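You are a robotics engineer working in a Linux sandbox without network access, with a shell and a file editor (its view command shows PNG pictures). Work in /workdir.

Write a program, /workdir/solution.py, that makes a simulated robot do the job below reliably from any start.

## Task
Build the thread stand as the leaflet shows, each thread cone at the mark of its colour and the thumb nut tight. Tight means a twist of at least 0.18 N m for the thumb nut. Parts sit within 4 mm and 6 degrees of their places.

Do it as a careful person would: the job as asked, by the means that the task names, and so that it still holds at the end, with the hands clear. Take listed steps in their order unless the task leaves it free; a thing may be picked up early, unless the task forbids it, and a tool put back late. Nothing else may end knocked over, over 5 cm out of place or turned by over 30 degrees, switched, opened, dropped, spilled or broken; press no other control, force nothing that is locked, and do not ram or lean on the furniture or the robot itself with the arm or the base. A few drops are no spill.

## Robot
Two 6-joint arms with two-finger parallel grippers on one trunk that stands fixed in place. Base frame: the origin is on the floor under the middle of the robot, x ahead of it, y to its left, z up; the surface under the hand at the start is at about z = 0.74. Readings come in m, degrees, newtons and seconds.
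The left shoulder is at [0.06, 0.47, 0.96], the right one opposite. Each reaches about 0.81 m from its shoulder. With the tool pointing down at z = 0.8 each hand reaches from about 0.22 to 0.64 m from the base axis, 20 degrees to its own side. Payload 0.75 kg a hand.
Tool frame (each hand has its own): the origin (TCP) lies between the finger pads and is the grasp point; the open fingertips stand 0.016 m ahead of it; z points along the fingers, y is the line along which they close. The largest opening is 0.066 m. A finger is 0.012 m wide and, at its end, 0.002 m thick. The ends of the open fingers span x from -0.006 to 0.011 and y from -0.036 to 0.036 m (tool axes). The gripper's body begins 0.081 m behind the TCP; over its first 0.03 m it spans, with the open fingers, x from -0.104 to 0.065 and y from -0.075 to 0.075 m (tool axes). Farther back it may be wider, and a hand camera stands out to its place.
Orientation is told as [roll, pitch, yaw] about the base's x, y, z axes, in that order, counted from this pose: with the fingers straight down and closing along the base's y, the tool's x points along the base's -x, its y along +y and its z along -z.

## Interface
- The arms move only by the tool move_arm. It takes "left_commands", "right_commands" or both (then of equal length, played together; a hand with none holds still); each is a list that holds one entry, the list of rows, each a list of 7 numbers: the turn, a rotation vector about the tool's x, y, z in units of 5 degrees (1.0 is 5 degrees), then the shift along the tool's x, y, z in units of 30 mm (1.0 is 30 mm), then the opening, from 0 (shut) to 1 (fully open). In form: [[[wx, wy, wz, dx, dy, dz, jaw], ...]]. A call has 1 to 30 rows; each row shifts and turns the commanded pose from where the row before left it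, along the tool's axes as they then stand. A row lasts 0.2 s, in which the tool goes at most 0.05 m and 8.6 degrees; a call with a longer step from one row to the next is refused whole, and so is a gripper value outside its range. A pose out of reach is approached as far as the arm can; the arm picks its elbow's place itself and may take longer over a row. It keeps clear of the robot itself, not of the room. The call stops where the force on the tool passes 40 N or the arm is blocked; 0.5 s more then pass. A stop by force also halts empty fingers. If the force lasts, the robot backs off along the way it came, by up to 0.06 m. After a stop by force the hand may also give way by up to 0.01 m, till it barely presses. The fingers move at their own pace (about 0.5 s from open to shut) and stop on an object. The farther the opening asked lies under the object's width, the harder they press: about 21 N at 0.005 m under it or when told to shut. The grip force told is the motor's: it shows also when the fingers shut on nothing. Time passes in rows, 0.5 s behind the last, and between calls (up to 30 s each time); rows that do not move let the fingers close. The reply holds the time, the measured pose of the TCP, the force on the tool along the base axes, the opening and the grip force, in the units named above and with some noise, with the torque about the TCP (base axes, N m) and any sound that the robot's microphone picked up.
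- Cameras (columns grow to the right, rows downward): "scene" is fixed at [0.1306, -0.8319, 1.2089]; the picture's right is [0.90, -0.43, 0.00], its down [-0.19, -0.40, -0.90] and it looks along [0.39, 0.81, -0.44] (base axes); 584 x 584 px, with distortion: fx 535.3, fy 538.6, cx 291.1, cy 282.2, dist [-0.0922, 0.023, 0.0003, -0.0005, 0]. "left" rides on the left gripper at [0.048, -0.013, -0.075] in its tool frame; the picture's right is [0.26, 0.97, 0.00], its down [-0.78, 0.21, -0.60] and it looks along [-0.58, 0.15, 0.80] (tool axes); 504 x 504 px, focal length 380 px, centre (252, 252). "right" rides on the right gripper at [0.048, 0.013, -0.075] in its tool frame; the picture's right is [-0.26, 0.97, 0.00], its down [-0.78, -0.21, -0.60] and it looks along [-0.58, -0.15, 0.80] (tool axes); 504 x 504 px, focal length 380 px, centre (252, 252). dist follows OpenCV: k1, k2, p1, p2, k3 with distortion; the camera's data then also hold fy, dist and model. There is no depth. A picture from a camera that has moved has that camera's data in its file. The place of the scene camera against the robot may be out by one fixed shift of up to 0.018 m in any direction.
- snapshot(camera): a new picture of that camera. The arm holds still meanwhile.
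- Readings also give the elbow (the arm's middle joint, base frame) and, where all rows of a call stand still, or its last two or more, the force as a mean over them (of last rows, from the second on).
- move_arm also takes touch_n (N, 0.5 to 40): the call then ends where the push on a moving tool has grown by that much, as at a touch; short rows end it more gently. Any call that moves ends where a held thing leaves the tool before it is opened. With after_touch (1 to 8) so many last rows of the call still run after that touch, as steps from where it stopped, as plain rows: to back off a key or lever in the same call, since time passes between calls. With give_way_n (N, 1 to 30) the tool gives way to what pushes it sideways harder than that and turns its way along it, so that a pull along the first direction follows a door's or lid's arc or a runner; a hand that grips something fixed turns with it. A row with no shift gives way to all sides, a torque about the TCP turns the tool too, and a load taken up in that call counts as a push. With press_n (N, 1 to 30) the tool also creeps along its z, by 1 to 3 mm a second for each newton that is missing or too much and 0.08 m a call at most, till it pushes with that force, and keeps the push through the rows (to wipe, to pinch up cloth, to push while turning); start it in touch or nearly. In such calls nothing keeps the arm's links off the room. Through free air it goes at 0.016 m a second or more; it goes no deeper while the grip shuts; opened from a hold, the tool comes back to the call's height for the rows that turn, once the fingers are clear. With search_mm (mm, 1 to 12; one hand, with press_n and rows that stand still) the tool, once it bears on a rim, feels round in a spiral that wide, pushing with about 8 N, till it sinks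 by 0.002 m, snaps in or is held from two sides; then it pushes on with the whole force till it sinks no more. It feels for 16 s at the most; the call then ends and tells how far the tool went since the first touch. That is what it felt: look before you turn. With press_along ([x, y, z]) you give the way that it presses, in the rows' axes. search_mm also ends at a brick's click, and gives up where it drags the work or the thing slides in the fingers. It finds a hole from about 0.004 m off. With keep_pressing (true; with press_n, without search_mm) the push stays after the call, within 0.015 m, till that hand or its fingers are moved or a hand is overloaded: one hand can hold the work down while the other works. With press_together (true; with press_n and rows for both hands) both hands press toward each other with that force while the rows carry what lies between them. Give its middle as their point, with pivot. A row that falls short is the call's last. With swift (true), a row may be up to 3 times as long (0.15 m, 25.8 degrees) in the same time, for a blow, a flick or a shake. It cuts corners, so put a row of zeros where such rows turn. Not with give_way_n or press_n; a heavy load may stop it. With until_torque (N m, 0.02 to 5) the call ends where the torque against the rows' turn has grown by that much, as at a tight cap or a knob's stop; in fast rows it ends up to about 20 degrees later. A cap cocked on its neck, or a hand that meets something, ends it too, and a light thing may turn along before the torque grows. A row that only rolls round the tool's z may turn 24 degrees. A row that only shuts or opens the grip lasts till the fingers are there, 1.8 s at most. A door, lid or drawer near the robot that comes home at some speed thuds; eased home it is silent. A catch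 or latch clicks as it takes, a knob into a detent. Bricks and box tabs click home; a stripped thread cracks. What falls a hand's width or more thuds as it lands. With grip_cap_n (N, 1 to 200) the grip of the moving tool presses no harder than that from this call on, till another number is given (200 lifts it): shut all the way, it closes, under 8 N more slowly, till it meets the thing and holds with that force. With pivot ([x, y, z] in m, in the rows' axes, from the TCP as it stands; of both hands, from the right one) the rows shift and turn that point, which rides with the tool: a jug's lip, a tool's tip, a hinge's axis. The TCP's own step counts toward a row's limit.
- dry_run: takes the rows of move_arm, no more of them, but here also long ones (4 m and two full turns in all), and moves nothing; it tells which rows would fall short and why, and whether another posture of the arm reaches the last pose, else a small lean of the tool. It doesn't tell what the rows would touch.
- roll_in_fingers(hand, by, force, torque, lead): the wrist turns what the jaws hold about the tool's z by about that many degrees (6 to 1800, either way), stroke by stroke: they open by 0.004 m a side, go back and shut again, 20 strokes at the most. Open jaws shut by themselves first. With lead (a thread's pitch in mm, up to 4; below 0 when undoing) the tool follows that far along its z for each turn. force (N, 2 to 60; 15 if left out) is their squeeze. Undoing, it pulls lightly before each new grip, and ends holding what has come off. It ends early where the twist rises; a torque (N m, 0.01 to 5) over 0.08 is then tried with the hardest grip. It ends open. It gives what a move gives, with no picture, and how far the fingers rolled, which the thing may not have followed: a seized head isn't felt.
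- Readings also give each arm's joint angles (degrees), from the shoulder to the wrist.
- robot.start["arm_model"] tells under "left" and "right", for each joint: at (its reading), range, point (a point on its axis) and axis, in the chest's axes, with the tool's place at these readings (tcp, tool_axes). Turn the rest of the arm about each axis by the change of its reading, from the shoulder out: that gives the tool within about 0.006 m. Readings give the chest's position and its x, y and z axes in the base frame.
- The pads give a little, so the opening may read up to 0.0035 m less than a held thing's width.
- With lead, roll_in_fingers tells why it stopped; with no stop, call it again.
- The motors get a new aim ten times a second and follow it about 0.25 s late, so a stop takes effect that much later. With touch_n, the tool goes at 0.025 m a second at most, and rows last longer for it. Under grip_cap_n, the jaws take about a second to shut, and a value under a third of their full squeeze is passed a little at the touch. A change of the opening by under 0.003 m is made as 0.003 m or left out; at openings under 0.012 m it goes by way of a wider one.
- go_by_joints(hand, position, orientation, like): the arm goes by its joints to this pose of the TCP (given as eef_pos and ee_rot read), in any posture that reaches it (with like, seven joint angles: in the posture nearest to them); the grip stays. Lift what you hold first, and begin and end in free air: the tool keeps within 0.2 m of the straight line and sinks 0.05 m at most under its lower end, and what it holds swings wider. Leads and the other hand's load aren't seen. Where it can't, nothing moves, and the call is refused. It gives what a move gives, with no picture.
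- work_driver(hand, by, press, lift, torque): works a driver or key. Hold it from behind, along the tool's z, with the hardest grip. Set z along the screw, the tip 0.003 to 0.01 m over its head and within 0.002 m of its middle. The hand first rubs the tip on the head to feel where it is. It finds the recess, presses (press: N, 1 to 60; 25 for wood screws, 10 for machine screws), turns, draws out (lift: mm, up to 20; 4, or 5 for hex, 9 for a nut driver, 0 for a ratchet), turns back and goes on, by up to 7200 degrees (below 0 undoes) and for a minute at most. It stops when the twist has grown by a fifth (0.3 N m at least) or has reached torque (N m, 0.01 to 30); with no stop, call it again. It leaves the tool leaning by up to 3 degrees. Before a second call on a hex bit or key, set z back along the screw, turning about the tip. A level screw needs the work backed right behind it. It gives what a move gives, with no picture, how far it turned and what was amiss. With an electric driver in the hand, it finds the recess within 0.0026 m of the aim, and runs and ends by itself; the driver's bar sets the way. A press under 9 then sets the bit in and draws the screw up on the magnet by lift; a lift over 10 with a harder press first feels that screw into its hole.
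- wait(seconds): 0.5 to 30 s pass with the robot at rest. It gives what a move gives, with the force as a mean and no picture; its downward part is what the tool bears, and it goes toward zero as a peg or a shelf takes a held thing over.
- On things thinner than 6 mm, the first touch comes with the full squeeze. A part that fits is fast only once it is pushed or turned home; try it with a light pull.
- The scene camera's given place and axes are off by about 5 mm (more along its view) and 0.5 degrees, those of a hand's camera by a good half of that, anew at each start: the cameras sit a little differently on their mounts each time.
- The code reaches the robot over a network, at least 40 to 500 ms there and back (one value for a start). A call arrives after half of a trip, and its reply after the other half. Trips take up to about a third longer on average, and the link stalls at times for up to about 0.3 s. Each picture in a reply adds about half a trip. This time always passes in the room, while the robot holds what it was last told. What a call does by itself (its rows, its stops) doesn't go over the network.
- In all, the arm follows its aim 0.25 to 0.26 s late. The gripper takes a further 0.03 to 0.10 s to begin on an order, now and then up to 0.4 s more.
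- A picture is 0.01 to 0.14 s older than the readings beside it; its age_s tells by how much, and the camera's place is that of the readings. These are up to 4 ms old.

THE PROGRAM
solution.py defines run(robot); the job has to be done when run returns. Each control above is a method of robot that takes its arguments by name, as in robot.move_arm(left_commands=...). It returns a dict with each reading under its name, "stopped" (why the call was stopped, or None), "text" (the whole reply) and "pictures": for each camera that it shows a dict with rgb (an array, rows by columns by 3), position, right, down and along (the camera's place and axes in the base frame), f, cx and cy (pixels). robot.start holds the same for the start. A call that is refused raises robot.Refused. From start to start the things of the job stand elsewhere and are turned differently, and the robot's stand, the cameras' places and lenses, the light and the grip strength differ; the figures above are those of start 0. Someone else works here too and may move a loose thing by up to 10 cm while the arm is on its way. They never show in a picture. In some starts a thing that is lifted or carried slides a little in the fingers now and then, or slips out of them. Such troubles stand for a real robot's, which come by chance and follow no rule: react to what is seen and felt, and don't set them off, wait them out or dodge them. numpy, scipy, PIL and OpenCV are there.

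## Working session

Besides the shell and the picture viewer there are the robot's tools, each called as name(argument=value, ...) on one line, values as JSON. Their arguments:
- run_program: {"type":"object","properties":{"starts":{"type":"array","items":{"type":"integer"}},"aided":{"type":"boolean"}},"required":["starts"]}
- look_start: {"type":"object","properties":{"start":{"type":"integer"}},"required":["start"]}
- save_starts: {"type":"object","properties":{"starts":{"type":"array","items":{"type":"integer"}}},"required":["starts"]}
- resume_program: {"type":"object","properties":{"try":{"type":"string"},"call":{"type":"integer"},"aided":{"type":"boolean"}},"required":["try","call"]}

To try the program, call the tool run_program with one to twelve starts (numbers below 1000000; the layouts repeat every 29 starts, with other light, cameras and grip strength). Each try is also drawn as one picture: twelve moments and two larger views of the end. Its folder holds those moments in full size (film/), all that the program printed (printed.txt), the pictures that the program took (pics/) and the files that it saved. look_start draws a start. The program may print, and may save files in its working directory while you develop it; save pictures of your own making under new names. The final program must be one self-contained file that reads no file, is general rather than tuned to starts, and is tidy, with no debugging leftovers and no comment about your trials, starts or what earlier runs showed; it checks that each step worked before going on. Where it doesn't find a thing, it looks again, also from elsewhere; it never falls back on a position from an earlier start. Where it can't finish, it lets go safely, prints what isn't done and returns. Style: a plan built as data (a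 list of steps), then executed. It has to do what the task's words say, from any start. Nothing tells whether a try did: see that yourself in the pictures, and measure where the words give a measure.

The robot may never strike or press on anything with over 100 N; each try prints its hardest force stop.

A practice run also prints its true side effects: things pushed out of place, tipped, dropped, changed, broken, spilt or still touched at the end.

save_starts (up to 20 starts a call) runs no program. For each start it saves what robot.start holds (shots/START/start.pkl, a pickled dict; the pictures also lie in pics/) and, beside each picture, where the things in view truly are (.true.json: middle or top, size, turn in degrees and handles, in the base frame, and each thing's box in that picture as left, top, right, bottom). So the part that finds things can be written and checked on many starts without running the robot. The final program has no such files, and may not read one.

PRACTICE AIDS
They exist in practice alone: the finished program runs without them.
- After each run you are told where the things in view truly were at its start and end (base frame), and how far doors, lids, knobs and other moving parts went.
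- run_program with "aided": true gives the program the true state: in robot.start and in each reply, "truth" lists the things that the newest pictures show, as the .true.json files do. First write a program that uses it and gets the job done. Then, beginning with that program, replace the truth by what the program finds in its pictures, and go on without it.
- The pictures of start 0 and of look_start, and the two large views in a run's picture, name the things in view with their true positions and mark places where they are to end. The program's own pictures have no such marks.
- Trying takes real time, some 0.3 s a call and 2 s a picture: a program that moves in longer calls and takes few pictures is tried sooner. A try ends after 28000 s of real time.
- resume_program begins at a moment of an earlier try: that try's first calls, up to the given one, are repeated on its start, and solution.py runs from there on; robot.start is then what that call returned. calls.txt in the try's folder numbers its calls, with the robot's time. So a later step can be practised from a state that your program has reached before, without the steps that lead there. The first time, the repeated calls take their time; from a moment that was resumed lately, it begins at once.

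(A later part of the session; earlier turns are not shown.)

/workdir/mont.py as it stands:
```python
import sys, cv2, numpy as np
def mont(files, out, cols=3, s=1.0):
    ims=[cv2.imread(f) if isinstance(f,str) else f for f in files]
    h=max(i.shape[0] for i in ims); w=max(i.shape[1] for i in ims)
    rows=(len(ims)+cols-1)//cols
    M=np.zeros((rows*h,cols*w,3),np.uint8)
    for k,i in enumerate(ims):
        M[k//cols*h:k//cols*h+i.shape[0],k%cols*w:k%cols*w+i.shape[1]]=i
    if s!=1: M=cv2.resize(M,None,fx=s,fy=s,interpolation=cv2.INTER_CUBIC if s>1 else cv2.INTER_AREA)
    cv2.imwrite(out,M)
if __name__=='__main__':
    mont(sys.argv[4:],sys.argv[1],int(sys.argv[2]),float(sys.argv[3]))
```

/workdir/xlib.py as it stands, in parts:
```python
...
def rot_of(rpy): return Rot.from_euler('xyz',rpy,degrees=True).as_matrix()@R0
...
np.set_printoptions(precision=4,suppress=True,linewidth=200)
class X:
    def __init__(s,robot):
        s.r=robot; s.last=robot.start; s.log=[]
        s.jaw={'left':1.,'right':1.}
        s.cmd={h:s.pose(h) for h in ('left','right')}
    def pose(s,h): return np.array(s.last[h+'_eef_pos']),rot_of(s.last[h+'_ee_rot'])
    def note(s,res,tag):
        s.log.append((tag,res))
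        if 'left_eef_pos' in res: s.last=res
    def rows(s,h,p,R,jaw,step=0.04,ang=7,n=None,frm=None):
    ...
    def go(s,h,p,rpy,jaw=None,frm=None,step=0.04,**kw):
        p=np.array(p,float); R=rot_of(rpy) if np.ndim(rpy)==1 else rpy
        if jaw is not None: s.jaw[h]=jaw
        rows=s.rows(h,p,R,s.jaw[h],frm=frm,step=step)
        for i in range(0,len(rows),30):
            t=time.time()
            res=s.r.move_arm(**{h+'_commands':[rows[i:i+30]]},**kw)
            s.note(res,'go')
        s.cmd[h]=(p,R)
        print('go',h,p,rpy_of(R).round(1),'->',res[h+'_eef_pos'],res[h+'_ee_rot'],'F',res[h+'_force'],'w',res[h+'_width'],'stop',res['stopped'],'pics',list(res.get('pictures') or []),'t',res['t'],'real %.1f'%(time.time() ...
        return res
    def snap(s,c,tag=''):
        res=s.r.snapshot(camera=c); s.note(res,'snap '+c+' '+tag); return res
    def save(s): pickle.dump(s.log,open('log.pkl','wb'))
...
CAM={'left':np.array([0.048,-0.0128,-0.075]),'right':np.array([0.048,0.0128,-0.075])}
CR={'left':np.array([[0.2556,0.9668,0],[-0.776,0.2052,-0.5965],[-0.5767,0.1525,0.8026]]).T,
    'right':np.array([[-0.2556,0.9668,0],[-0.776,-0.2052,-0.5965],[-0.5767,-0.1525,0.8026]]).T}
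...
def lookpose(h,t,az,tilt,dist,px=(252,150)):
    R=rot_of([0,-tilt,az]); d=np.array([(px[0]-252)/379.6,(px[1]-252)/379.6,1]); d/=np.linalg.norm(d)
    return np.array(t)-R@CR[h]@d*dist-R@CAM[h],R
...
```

View /workdir/v/a.png

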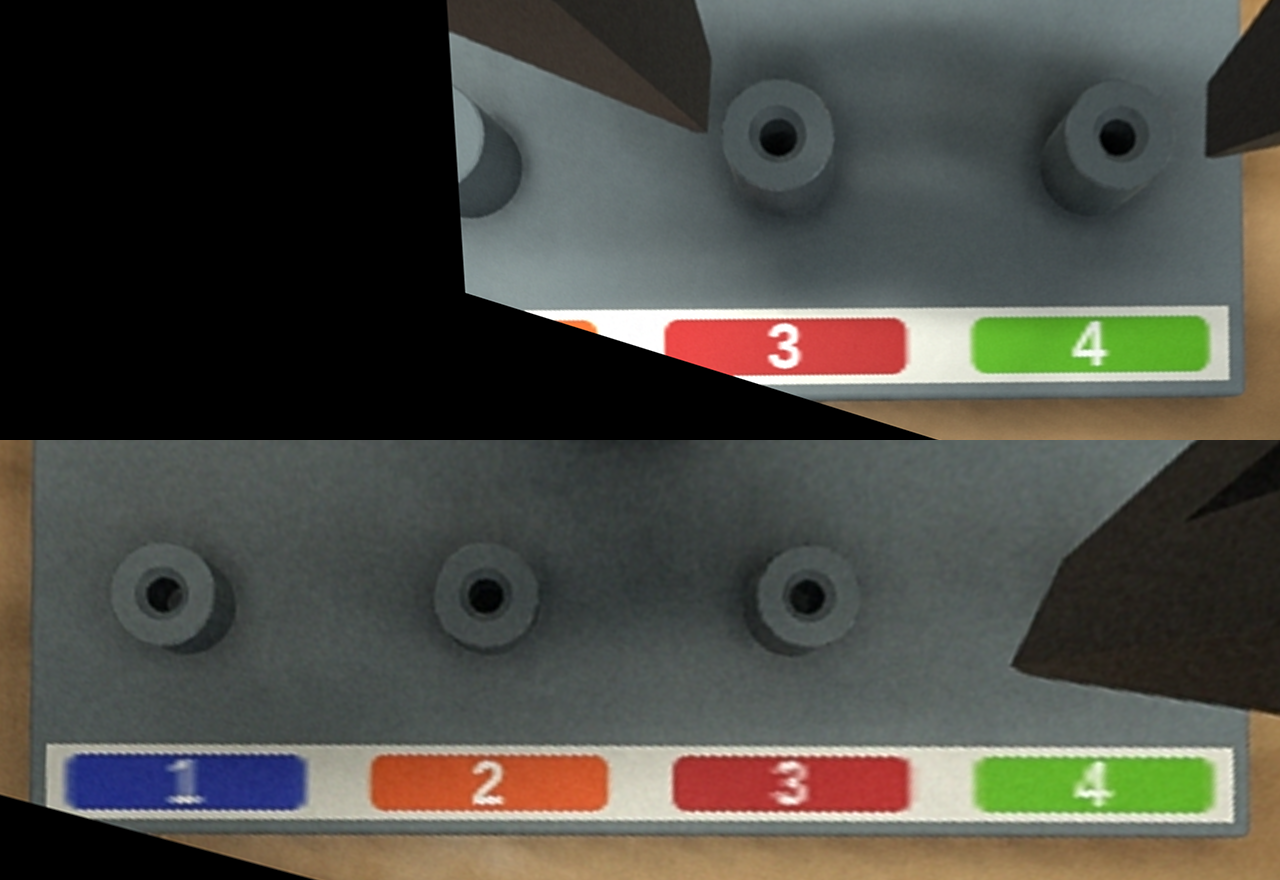

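```bash
cd /workdir; sed -i "s/^        print('go',h,p,rpy_of/        if VERB: print('go',h,p,rpy_of/; s/^class X:/VERB=False\nclass X:/" xlib.py; cat > e6.py <<'E'
def run(robot):
    x=X(robot)
    for h,sg in (('left',1),('right',-1)):
        x.go(h,[0.5,0.35*sg,1.1],[0,-60,0])
        for j in (1,.85,.7,.55,.4,.25,.12,0):
            x.go(h,[0.5,0.35*sg,1.1],[0,-60,0],jaw=j); x.go(h,[0.5,0.35*sg,1.1],[0,-60,0]); x.snap(h,'jaw')
        x.go(h,[0.4,0.35*sg,1.1],[0,0,0],jaw=1)
    t=np.array([0.36,-0.15,0.95])
    x.go('right',t,[0,0,0])
    p,R=lookpose('left',t+[0,0,.11],-80,55,0.42,px=(252,200)); x.go('left',p,R)
    for az in (0,90,-90):
        x.go('right',t,[0,0,az]); x.snap('left','hand')
    x.go('right',t,[0,0,90],jaw=0); x.snap('left','hand')
    # where does the robot's body stop the arm?
    for xx in (0.30,0.26,0.22,0.18):
      for tilt,az in ((0,0),(0,60),(0,-90),(20,60),(30,60),(20,0)):
        p=np.array([xx,-0.1,0.76]); R=rot_of([0,-tilt,az])
        r=robot.dry_run(right_commands=[x.rows('right',p+[0,0,.15],R,1)+x.rows('right',p,R,1,step=.01,frm=(p+[0,0,.15],R))][:1] if 0 else [x.rows('right',p+[0,0,.15],R,1,n=1)+x.rows('right',p,R,1,step=.01,frm=(p+[0,0,.15],R))])
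        print(xx,tilt,az,r['text'][:150].replace('\n','|'))
    print(r.keys())
    x.save()
E
cat xlib.py e6.py > solution.py
```

```text
(no output)
```

run_program(starts=[9])

```text
start 9: the program ran to its end; ended at 80 s after 86 calls; force stops 0; side effects: none; picture: runs/009_start9/film.png
truly, at the start (base frame, m): thread stand base middle [0.442, 0.024, 0.768], turned -89.0 degrees; spool pin middle [0.5, -0.165, 0.796], turned -90.0 degrees; spool plate middle [0.296, -0.207, 0.744], turned 119.0 degrees; cone holder middle [0.265, 0.349, 0.759], turned -150.0 degrees; blue thread cone middle [0.367, 0.348, 0.795], turned -98.0 degrees; spool pin middle [0.5, -0.2, 0.796], turned -90.0 degrees; spool plate middle [0.393, -0.327, 0.744], turned 96.0 degrees; cone holder middle [0.492, 0.302, 0.759], turned 133.0 degrees; orange thread cone middle [0.559, 0.374, 0.795], turned -39.0 degrees; spool pin middle [0.5, -0.235, 0.796], turned -90.0 degrees; spool plate middle [0.297, -0.328, 0.744], turned -105.0 degrees; cone holder middle [0.285, 0.219, 0.759], turned 63.0 degrees; red thread cone middle [0.429, 0.228, 0.795], turned -92.0 degrees; spool pin middle [0.5, -0.27, 0.796], turned -90.0 degrees; spool plate middle [0.272, -0.429, 0.744], turned -156.0 degrees; cone holder middle [0.358, 0.236, 0.759], turned -161.0 degrees
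truly, at the end (base frame, m): thread stand base middle [0.442, 0.024, 0.768], turned -89.0 degrees; spool pin middle [0.5, -0.165, 0.796], turned -90.0 degrees; cone holder middle [0.265, 0.349, 0.759], turned -150.0 degrees; blue thread cone middle [0.367, 0.348, 0.795], turned -98.0 degrees; spool pin middle [0.5, -0.2, 0.796], turned -90.0 degrees; spool plate middle [0.393, -0.327, 0.744], turned 96.0 degrees; cone holder middle [0.492, 0.302, 0.759], turned 133.0 degrees; orange thread cone middle [0.559, 0.374, 0.795], turned -39.0 degrees; spool pin middle [0.5, -0.235, 0.796], turned -90.0 degrees; spool plate middle [0.297, -0.328, 0.744], turned -105.0 degrees; cone holder middle [0.285, 0.219, 0.759], turned 63.0 degrees; red thread cone middle [0.429, 0.228, 0.795], turned -92.0 degrees; spool pin middle [0.5, -0.27, 0.796], turned -90.0 degrees; spool plate middle [0.272, -0.429, 0.744], turned -156.0 degrees; cone holder middle [0.358, 0.236, 0.759], turned -161.0 degrees; green thread cone middle [0.444, 0.535, 0.795], turned 146.0 degrees
0.3 0 0 every row is in reach
0.3 0 60 every row is in reach
0.3 0 -90 every row is in reach
0.3 20 60 every row is in reach
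0.3 30 60 right hand would fall short: row 17 (row 17: the arm can't take that pose from this posture; short by 0.005 m and 0.0 degrees; another posture of the 
0.3 20 0 every row is in reach
0.26 0 0 every row is in reach
0.26 0 60 every row is in reach
0.26 0 -90 every row is in reach
0.26 20 60 every row is in reach
0.26 30 60 right hand would fall short: row 15, 16, 17 (row 15: the arm can't take that pose from this posture; short by 0.005 m and 0.0 degrees; no clear postur
0.26 20 0 right hand would fall short: row 16, 17 (row 16: the arm would meet the robot's body; short by 0.004 m and 0.0 degrees; no clear posture reaches the l
0.22 0 0 every row is in reach
0.22 0 60 every row is in reach
0.22 0 -90 every row is in reach
0.22 20 60 right hand would fall short: row 16, 17 (row 16: the arm would meet the robot's body; short by 0.012 m and 0.0 degrees; no clear posture reaches the l
0.22 30 60 right hand would fall short: row 14, 15, 16, 17 (row 14: the arm would meet the robot's body; short by 0.01 m and 0.0 degrees; no clear posture reache
0.22 20 0 right hand would fall short: row 16, 17 (row 16: the arm would meet the robot's body; short by 0.01 m and 0.0 degrees; no clear posture reaches the la
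0.18 0 0 right hand would fall short: row 9, 10, 11, 12, 13, 14, 15, 16, 17 (row 9: the arm would meet the robot's body; short by 0.01 m and 0.0 degrees; no cl
0.18 0 60 right hand would fall short: row 9, 10, 11, 12, 13, 14, 15, 16, 17 (row 9: the arm would meet the robot's body; short by 0.009 m and 0.0 degrees; no c
0.18 0 -90 right hand would fall short: row 10, 11, 12, 13, 14, 15, 16, 17 (row 10: the arm would meet the robot's body; short by 0.006 m and 0.0 degrees; no cle
0.18 20 60 right hand would fall short: row 9, 10, 11, 12, 13, 14, 15, 16, 17 (row 9: the arm would meet the robot's body; short by 0.005 m and 0.0 degrees; no c
0.18 30 60 right hand would fall short: row 9, 10, 11, 12, 13, 14, 15, 16, 17 (row 9: the arm would meet the robot's body; short by 0.005 m and 0.0 degrees; no c
0.18 20 0 right hand would fall short: row 9, 10, 11, 12, 13, 14, 15, 16, 17 (row 9: the arm would meet the robot's body; short by 0.004 m and 0.0 degrees; no c
dict_keys(['stopped', 'text', 'right hand would fall short', 'pictures'])
```

```bash
cd /workdir; python3 -c "
import cv2,pickle
from mont import mont
L=pickle.load(open('runs/009_start9/log.pkl','rb'))
g=lambda t:[(r['pictures'][t.split()[1]]['rgb'][...,::-1]/255.)**.6*255 for tt,r in L if tt==t]
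mont([i.astype('uint8') for i in g('snap right jaw')[:8:1]],'v/a.png',4,.8)
mont([i.astype('uint8')[::-1,::-1] for i in g('snap left hand')],'v/b.png',2,1.3)"
```

```text
(no output)
```

View /workdir/v/a.png

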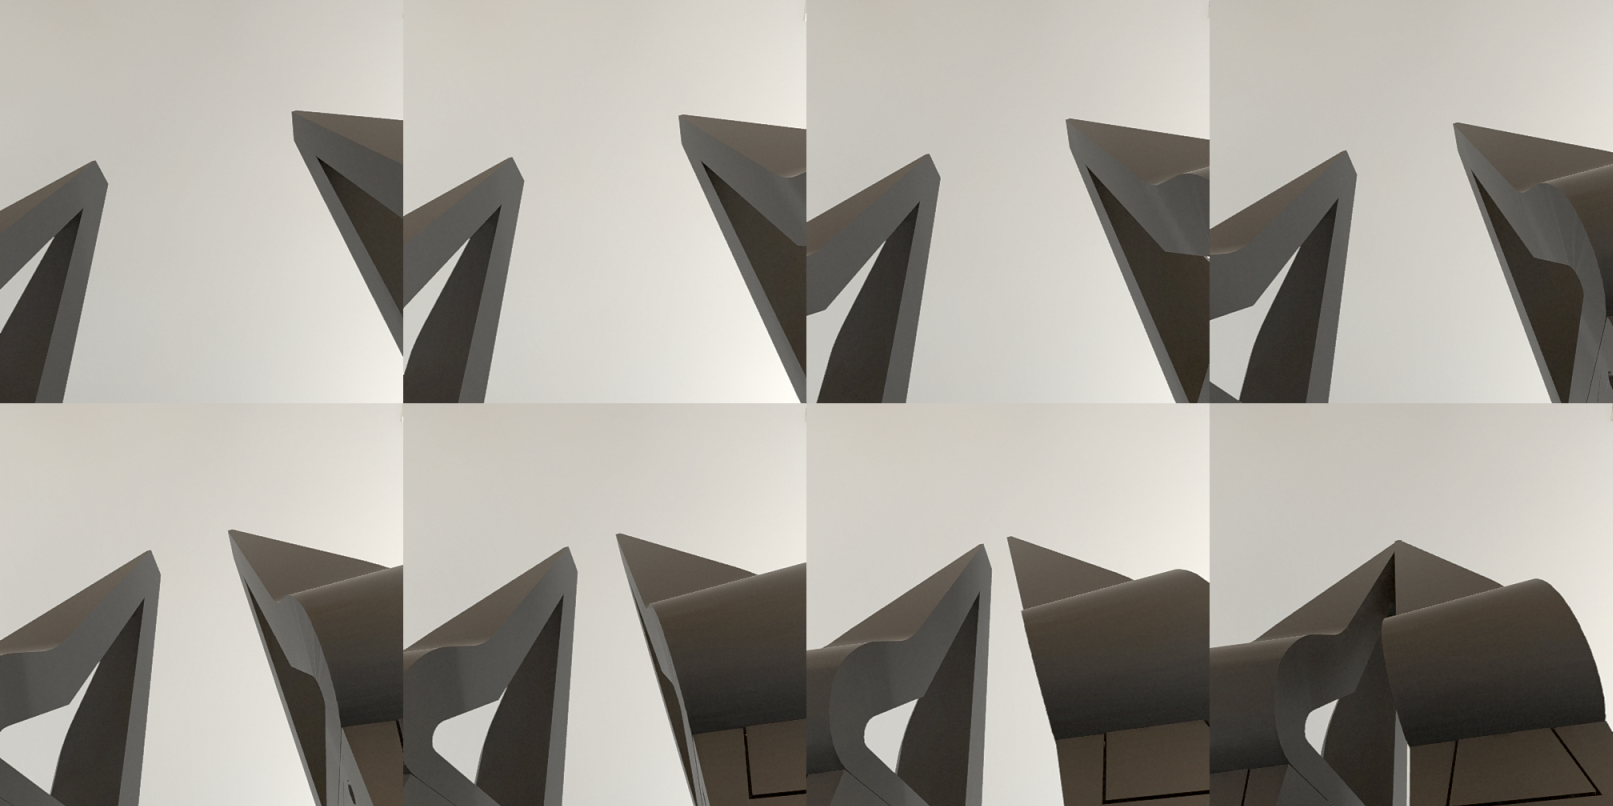

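View /workdir/v/b.png

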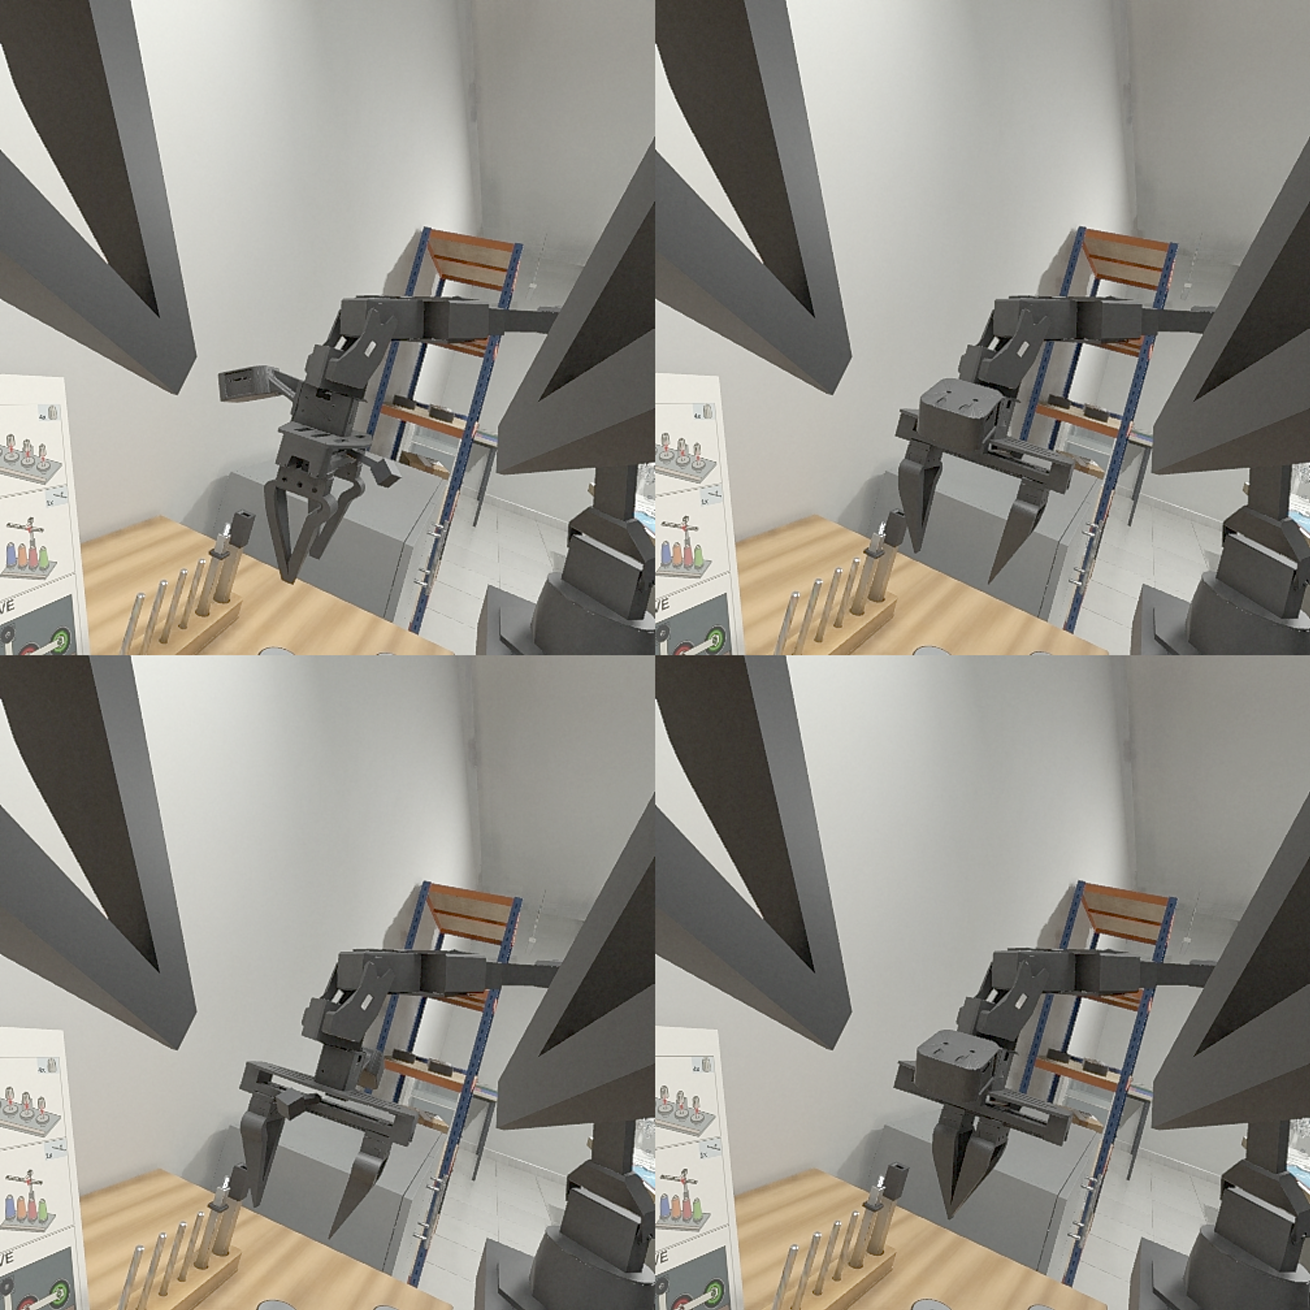

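```bash
cd /workdir; cat > fing.py <<'E'
from xlib import *
from scipy.optimize import least_squares
L=pickle.load(open('runs/009_start9/log.pkl','rb'))
obs=[]
for t,r in L:
    if t=='go': last=r
    elif t.endswith('jaw'):
        h=t.split()[1]; g=cv2.cvtColor(r['pictures'][h]['rgb'],cv2.COLOR_RGB2GRAY).astype('float32')
        g=cv2.resize(g,None,fx=4,fy=4,interpolation=cv2.INTER_LINEAR); bg=cv2.dilate(g,np.ones((41,41)))
        m=((g<bg*.58)|(g<90)).astype('uint8')
        n,lab=cv2.connectedComponents(1-m); free=(lab==lab[20,1000]).astype('uint8')
        c=max(cv2.findContours(free,cv2.RETR_EXTERNAL,cv2.CHAIN_APPROX_NONE)[0],key=len)[::12,0]/4+.125
        c=c[(c.min(1)>3)&(c.max(1)<500)&(c[:,1]<400)]
        obs.append((h,last[h+'_width'],c,r['pictures'][h]['rgb']))
def hulls(g):
    x0,x1,t,xa,xb,ya,yb,xc,zc,xd,zd,ye,yf,ze,xe,yg,y0=g
    A=[(x,y,.016) for x in (x0,x1) for y in (y0,t)]+[(x,y,-.05) for x in (xa,xb) for y in (ya,yb)]
    B=[(x,y,z) for y in (ye,yf) for x,z in ((xc,zc),(xd,zd),(xe,ze),(0,-.08),(0,-.045))]
    return np.array(A),np.array(B)
def polys(h,w,g,d):
    out=[]
    for sg in (1,-1):
        for H in hulls(g):
            q=((H+[0,w/2,0])*[1,sg,1]-CAM[h]-d)@CR[h]; q[:,2]=np.maximum(q[:,2],.003)
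            u=q[:,:2]/q[:,2:]*379.6+252
            out.append(u[cv2.convexHull(u.astype('float32'),returnPoints=False)[:,0]])
    return out
def sd(c,P):
    e=np.roll(P,-1,0)-P; n=np.c_[e[:,1],-e[:,0]]/np.linalg.norm(e,axis=1)[:,None].clip(1e-9)
    return ((c[:,None]-P)*n).sum(2).max(1)
g0=np.array([-.006,.006,.002,-.022,.025,.001,.02,.027,-.047,.032,-.055,.002,.024,-.066,.03,0,0])
def res(x):
    r=[(x[:17]-g0)/.005,x[17:]/.002,(x[[0,1]]-g0[:2])/.0002]
    for h,w,c,_ in obs:
        r.append(np.min([sd(c,P) for P in polys(h,w,x[:17],x[17:20] if h=='left' else x[20:23])],0)*.3)
    return np.concatenate(r)
s=least_squares(res,np.r_[g0,np.zeros(6)],loss='soft_l1',f_scale=.3,x_scale=.001,diff_step=None,max_nfev=60)
print([o[1] for o in obs]); print(s.x*1000,np.median(abs(s.fun))/.3)
from mont import mont
ims=[]
for h,w,c,im in obs[::2]:
    im=im[...,::-1].copy()
    for P in polys(h,w,s.x[:17],s.x[17:20] if h=='left' else s.x[20:23]): cv2.polylines(im,[np.int32((P-.5)*8)],True,(0,255,0),1,cv2.LINE_AA,3)
    ims.append(im[100:])
mont(ims,'v/a.png',4,.8)
E
python3 fing.py
```

```text
[0.0661, 0.056, 0.0461, 0.036, 0.0261, 0.0171, 0.0081, 0.0, 0.0661, 0.056, 0.0461, 0.036, 0.0261, 0.0159, 0.0081, 0.0]
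[ -3.8361   5.9518   1.9014 -27.3991  19.9109   6.4365  28.5808  27.5771 -50.4587  28.6959 -58.0145  10.1226  23.344  -61.2291  26.6922  -0.      -0.04    -0.8958   2.1119  -1.8338  -2.1878   2.0293
  -0.7203] 0.34403121947999415
```

View /workdir/v/a.png

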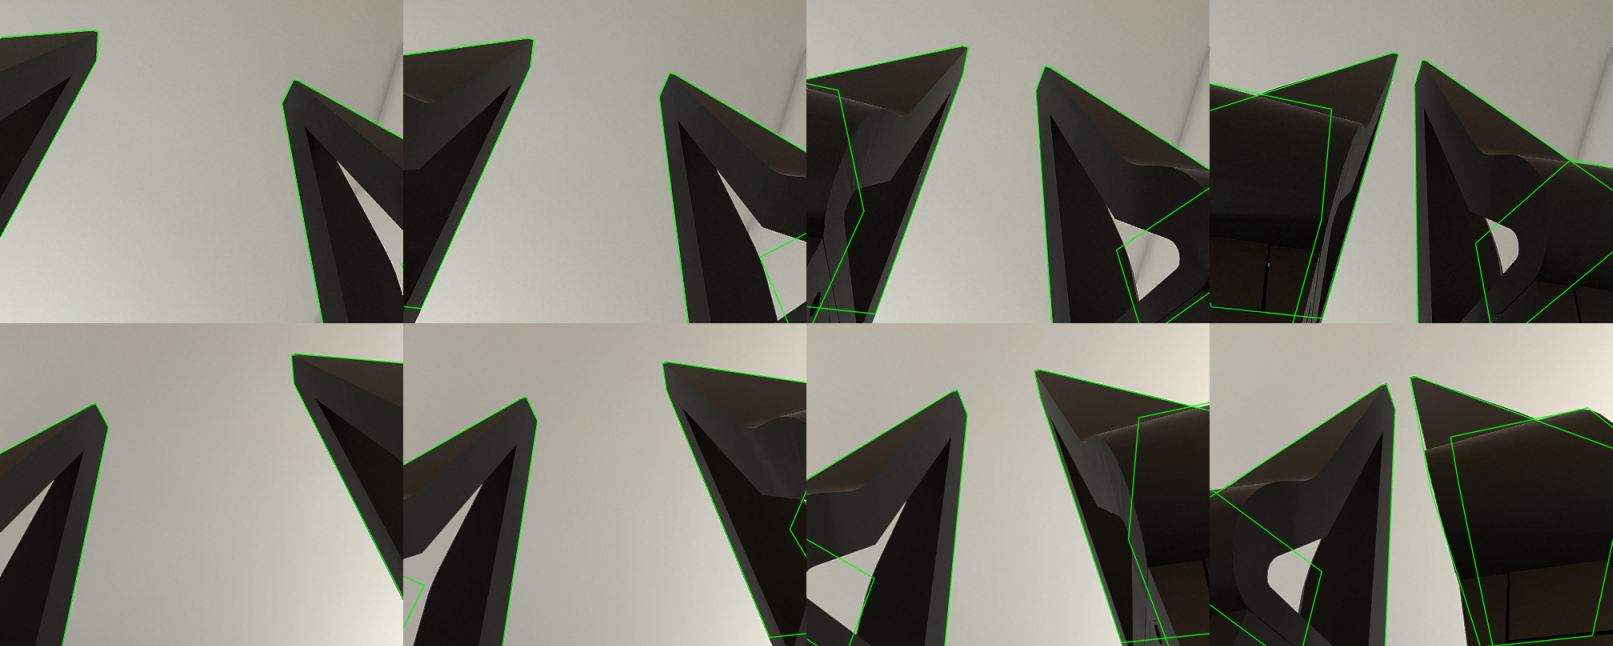

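```bash
cd /workdir; ls; cat xlib.py; cat top.py
```

```text
an3.py
ba0.py
e1.py
e2.py
e3.py
e4.py
e5.py
e6.py
fing.py
kin.py
mont.py
pics
runs
shots
solution.py
start0
stats.py
top.py
v
xlib.py
import numpy as np, cv2, pickle, time
from scipy.spatial.transform import Rotation as Rot
R0=np.diag([-1.,1.,-1.])
def rot_of(rpy): return Rot.from_euler('xyz',rpy,degrees=True).as_matrix()@R0
def rpy_of(R): return Rot.from_matrix(R@R0).as_euler('xyz',degrees=True)
np.set_printoptions(precision=4,suppress=True,linewidth=200)
VERB=False
class X:
    def __init__(s,robot):
        s.r=robot; s.last=robot.start; s.log=[]
        s.jaw={'left':1.,'right':1.}
        s.cmd={h:s.pose(h) for h in ('left','right')}
    def pose(s,h): return np.array(s.last[h+'_eef_pos']),rot_of(s.last[h+'_ee_rot'])
    def note(s,res,tag):
        s.log.append((tag,res))
        if 'left_eef_pos' in res: s.last=res
    def rows(s,h,p,R,jaw,step=0.04,ang=7,n=None,frm=None):
        p0,Rc=frm or s.cmd[h]
        rv=Rot.from_matrix(Rc.T@R).as_rotvec()
        n=n or max(1,int(np.ceil(max(np.linalg.norm(p-p0)/step,np.degrees(np.linalg.norm(rv))/ang))))
        rows=[]
        for i in range(n):
            rows.append([float(v) for v in (*(np.degrees(rv)/n/5),*(Rc.T@(p-p0)/n/0.03),jaw)])
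            Rc=Rc@Rot.from_rotvec(rv/n).as_matrix()
        return rows
    def go(s,h,p,rpy,jaw=None,frm=None,step=0.04,**kw):
        p=np.array(p,float); R=rot_of(rpy) if np.ndim(rpy)==1 else rpy
        if jaw is not None: s.jaw[h]=jaw
        rows=s.rows(h,p,R,s.jaw[h],frm=frm,step=step)
        for i in range(0,len(rows),30):
            t=time.time()
            res=s.r.move_arm(**{h+'_commands':[rows[i:i+30]]},**kw)
            s.note(res,'go')
        s.cmd[h]=(p,R)
        if VERB: print('go',h,p,rpy_of(R).round(1),'->',res[h+'_eef_pos'],res[h+'_ee_rot'],'F',res[h+'_force'],'w',res[h+'_width'],'stop',res['stopped'],'pics',list(res.get('pictures') or []),'t',res['t'],'real %.1f'%(time.time()-t))
        return res
    def snap(s,c,tag=''):
        res=s.r.snapshot(camera=c); s.note(res,'snap '+c+' '+tag); return res
    def save(s): pickle.dump(s.log,open('log.pkl','wb'))
SH={'left':np.array([0.06,0.47,0.96]),'right':np.array([0.06,-0.47,0.96])}
CAM={'left':np.array([0.048,-0.0128,-0.075]),'right':np.array([0.048,0.0128,-0.075])}
CR={'left':np.array([[0.2556,0.9668,0],[-0.776,0.2052,-0.5965],[-0.5767,0.1525,0.8026]]).T,
    'right':np.array([[-0.2556,0.9668,0],[-0.776,-0.2052,-0.5965],[-0.5767,-0.1525,0.8026]]).T}
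def wr(h,p,R): return np.linalg.norm(np.array(p)-0.1997*R[:,2]-SH[h])
def lookpose(h,t,az,tilt,dist,px=(252,150)):
    R=rot_of([0,-tilt,az]); d=np.array([(px[0]-252)/379.6,(px[1]-252)/379.6,1]); d/=np.linalg.norm(d)
    return np.array(t)-R@CR[h]@d*dist-R@CAM[h],R
def look(x,h,t,az,tilt,dist,px=(252,150),tag=''):
    p,R=lookpose(h,t,az,tilt,dist,px)
    if wr(h,p,R)>0.595: print('SKIP',tag,p,wr(h,p,R)); return
    x.go(h,p,R); return x.snap(h,tag)
def Rz(a): c,s=np.cos(a),np.sin(a); return np.array([[c,-s,0],[s,c,0],[0,0,1]])
def Ry(a): c,s=np.cos(a),np.sin(a); return np.array([[c,0,s],[0,1,0],[-s,0,c]])
def FK(h,q,jac=False):
    p=SH[h].copy(); R=np.eye(3); ax=[]; at=[]
    for i,(a,l) in enumerate(zip(q,([0,0,0],[.0596,0,.3],[0,0,.3],[0,0,0],[0,0,.1997],[0,0,0]))):
        z=i in (0,3,5); ax.append(R[:,2 if z else 1]); at.append(p)
        R=R@(Rz(a) if z else Ry(a)); p=p+R@l
    if jac: return p,R,np.array([np.r_[np.cross(a,p-o),a] for a,o in zip(ax,at)]).T
    return p,R
def IK(h,p,R):
    w=p-.1997*R[:,2]-SH[h]; q1=np.arctan2(w[1],w[0]); d=np.linalg.norm(w); L=np.hypot(.0596,.3); b=np.arctan2(.0596,.3)
    e=np.arccos(np.clip((d*d-L*L-.09)/(2*L*.3),-1,1)); q3=e+b
    q2=np.arctan2(np.hypot(w[0],w[1]),w[2])-np.arctan2(.3*np.sin(e),L+.3*np.cos(e))-b
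    M=(Rz(q1)@Ry(q2+q3)).T@R
    q5=np.arccos(np.clip(M[2,2],-1,1)); q4=np.arctan2(M[1,2],M[0,2]); q6=np.arctan2(M[2,1],-M[2,0])
    return np.array([q1,q2,q3,q4,q5,q6])
from xlib import *
from mont import mont
def proj(p,P):
    R=np.array([p['right'],p['down'],p['along']]); q=(P-p['position'])@R.T
    x,y=q[...,0]/q[...,2],q[...,1]/q[...,2]
    if 'dist' in p:
        k1,k2,p1,p2,k3=p['dist']; r=x*x+y*y; f=1+k1*r+k2*r*r+k3*r**3
        x,y=x*f+2*p1*x*y+p2*(r+2*x*x),y*f+p1*(r+2*y*y)+2*p2*x*y
    return np.stack([x*p['f']+p['cx'],y*p.get('fy',p['f'])+p['cy']],-1)
if __name__=='__main__':
  ims=[]
  for s in range(29):
    p=pickle.load(open(f'shots/{s}/start.pkl','rb'))['pictures']['scene']
    X_,Y_=np.meshgrid(np.arange(.85,.1,-.003),np.arange(.7,-.7,-.003),indexing='ij')
    uv=proj(p,np.stack([X_,Y_,X_*0+.742],-1)).astype(np.float32)
    im=cv2.remap(p['rgb'][...,::-1].copy(),uv[...,0],uv[...,1],cv2.INTER_LINEAR)
    for x in (.2,.3,.4): cv2.line(im,(0,int((.85-x)/.003)),(466,int((.85-x)/.003)),(0,255,255),1) if x==.3 else None
    cv2.line(im,(233,0),(233,250),(0,255,255),1)
    for y in (.47,-.47): cv2.circle(im,(int((.7-y)/.003),int(.79/.003)),int(.66/.003),(255,255,0),1)
    cv2.putText(im,str(s),(5,20),0,.7,(0,0,255),2); ims.append(im)
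  mont(ims,'v/a.png',4,1)
```

View /workdir/start0/pics/000_scene.png

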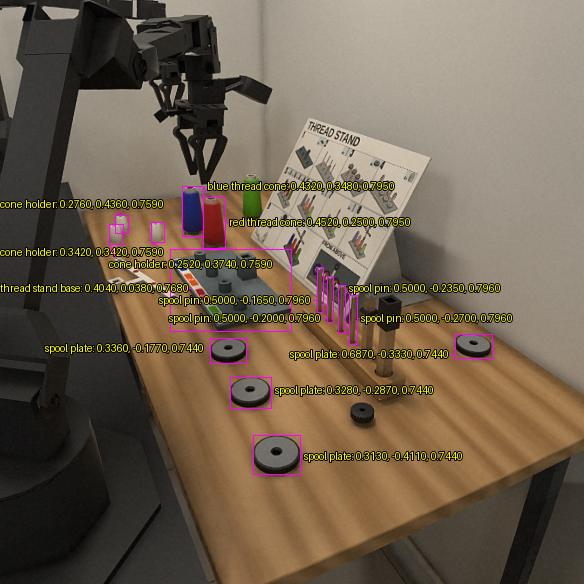

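```bash
cd /workdir; cat mont.py; ls runs/005_start0/pics | head -80 | tr '\n' ' '; python -c "
from mont import mont
import cv2,glob
def g(n): return cv2.imread(glob.glob(f'runs/005_start0/pics/{n:03d}_*.png')[0])[::-1,::-1].copy()
mont([g(n) for n in (21,27,31,36,39,42,10,15,45)],'v/a.png',3,1)
"
```

```text
import sys, cv2, numpy as np
def mont(files, out, cols=3, s=1.0):
    ims=[cv2.imread(f) if isinstance(f,str) else f for f in files]
    h=max(i.shape[0] for i in ims); w=max(i.shape[1] for i in ims)
    rows=(len(ims)+cols-1)//cols
    M=np.zeros((rows*h,cols*w,3),np.uint8)
    for k,i in enumerate(ims):
        M[k//cols*h:k//cols*h+i.shape[0],k%cols*w:k%cols*w+i.shape[1]]=i
    if s!=1: M=cv2.resize(M,None,fx=s,fy=s,interpolation=cv2.INTER_CUBIC if s>1 else cv2.INTER_AREA)
    cv2.imwrite(out,M)
if __name__=='__main__':
    mont(sys.argv[4:],sys.argv[1],int(sys.argv[2]),float(sys.argv[3]))
000_left.json 000_left.png 000_right.json 000_right.png 000_scene.json 000_scene.png 005_right.json 005_right.png 008_right.json 008_right.png 010_right.json 010_right.png 012_right.json 012_right.png 015_right.json 015_right.png 017_right.json 017_right.png 021_right.json 021_right.png 023_right.json 023_right.png 027_right.json 027_right.png 029_right.json 029_right.png 031_right.json 031_right.png 034_right.json 034_right.png 036_right.json 036_right.png 039_right.json 039_right.png 042_right.json 042_right.png 045_left.json 045_left.png 047_left.json 047_left.png 051_left.json 051_left.png 053_left.json 053_left.png 056_left.json 056_left.png 059_left.json 059_left.png 062_left.json 062_left.png 065_left.json 065_left.png 067_left.json 067_left.png 068_scene.json 068_scene.png 
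```

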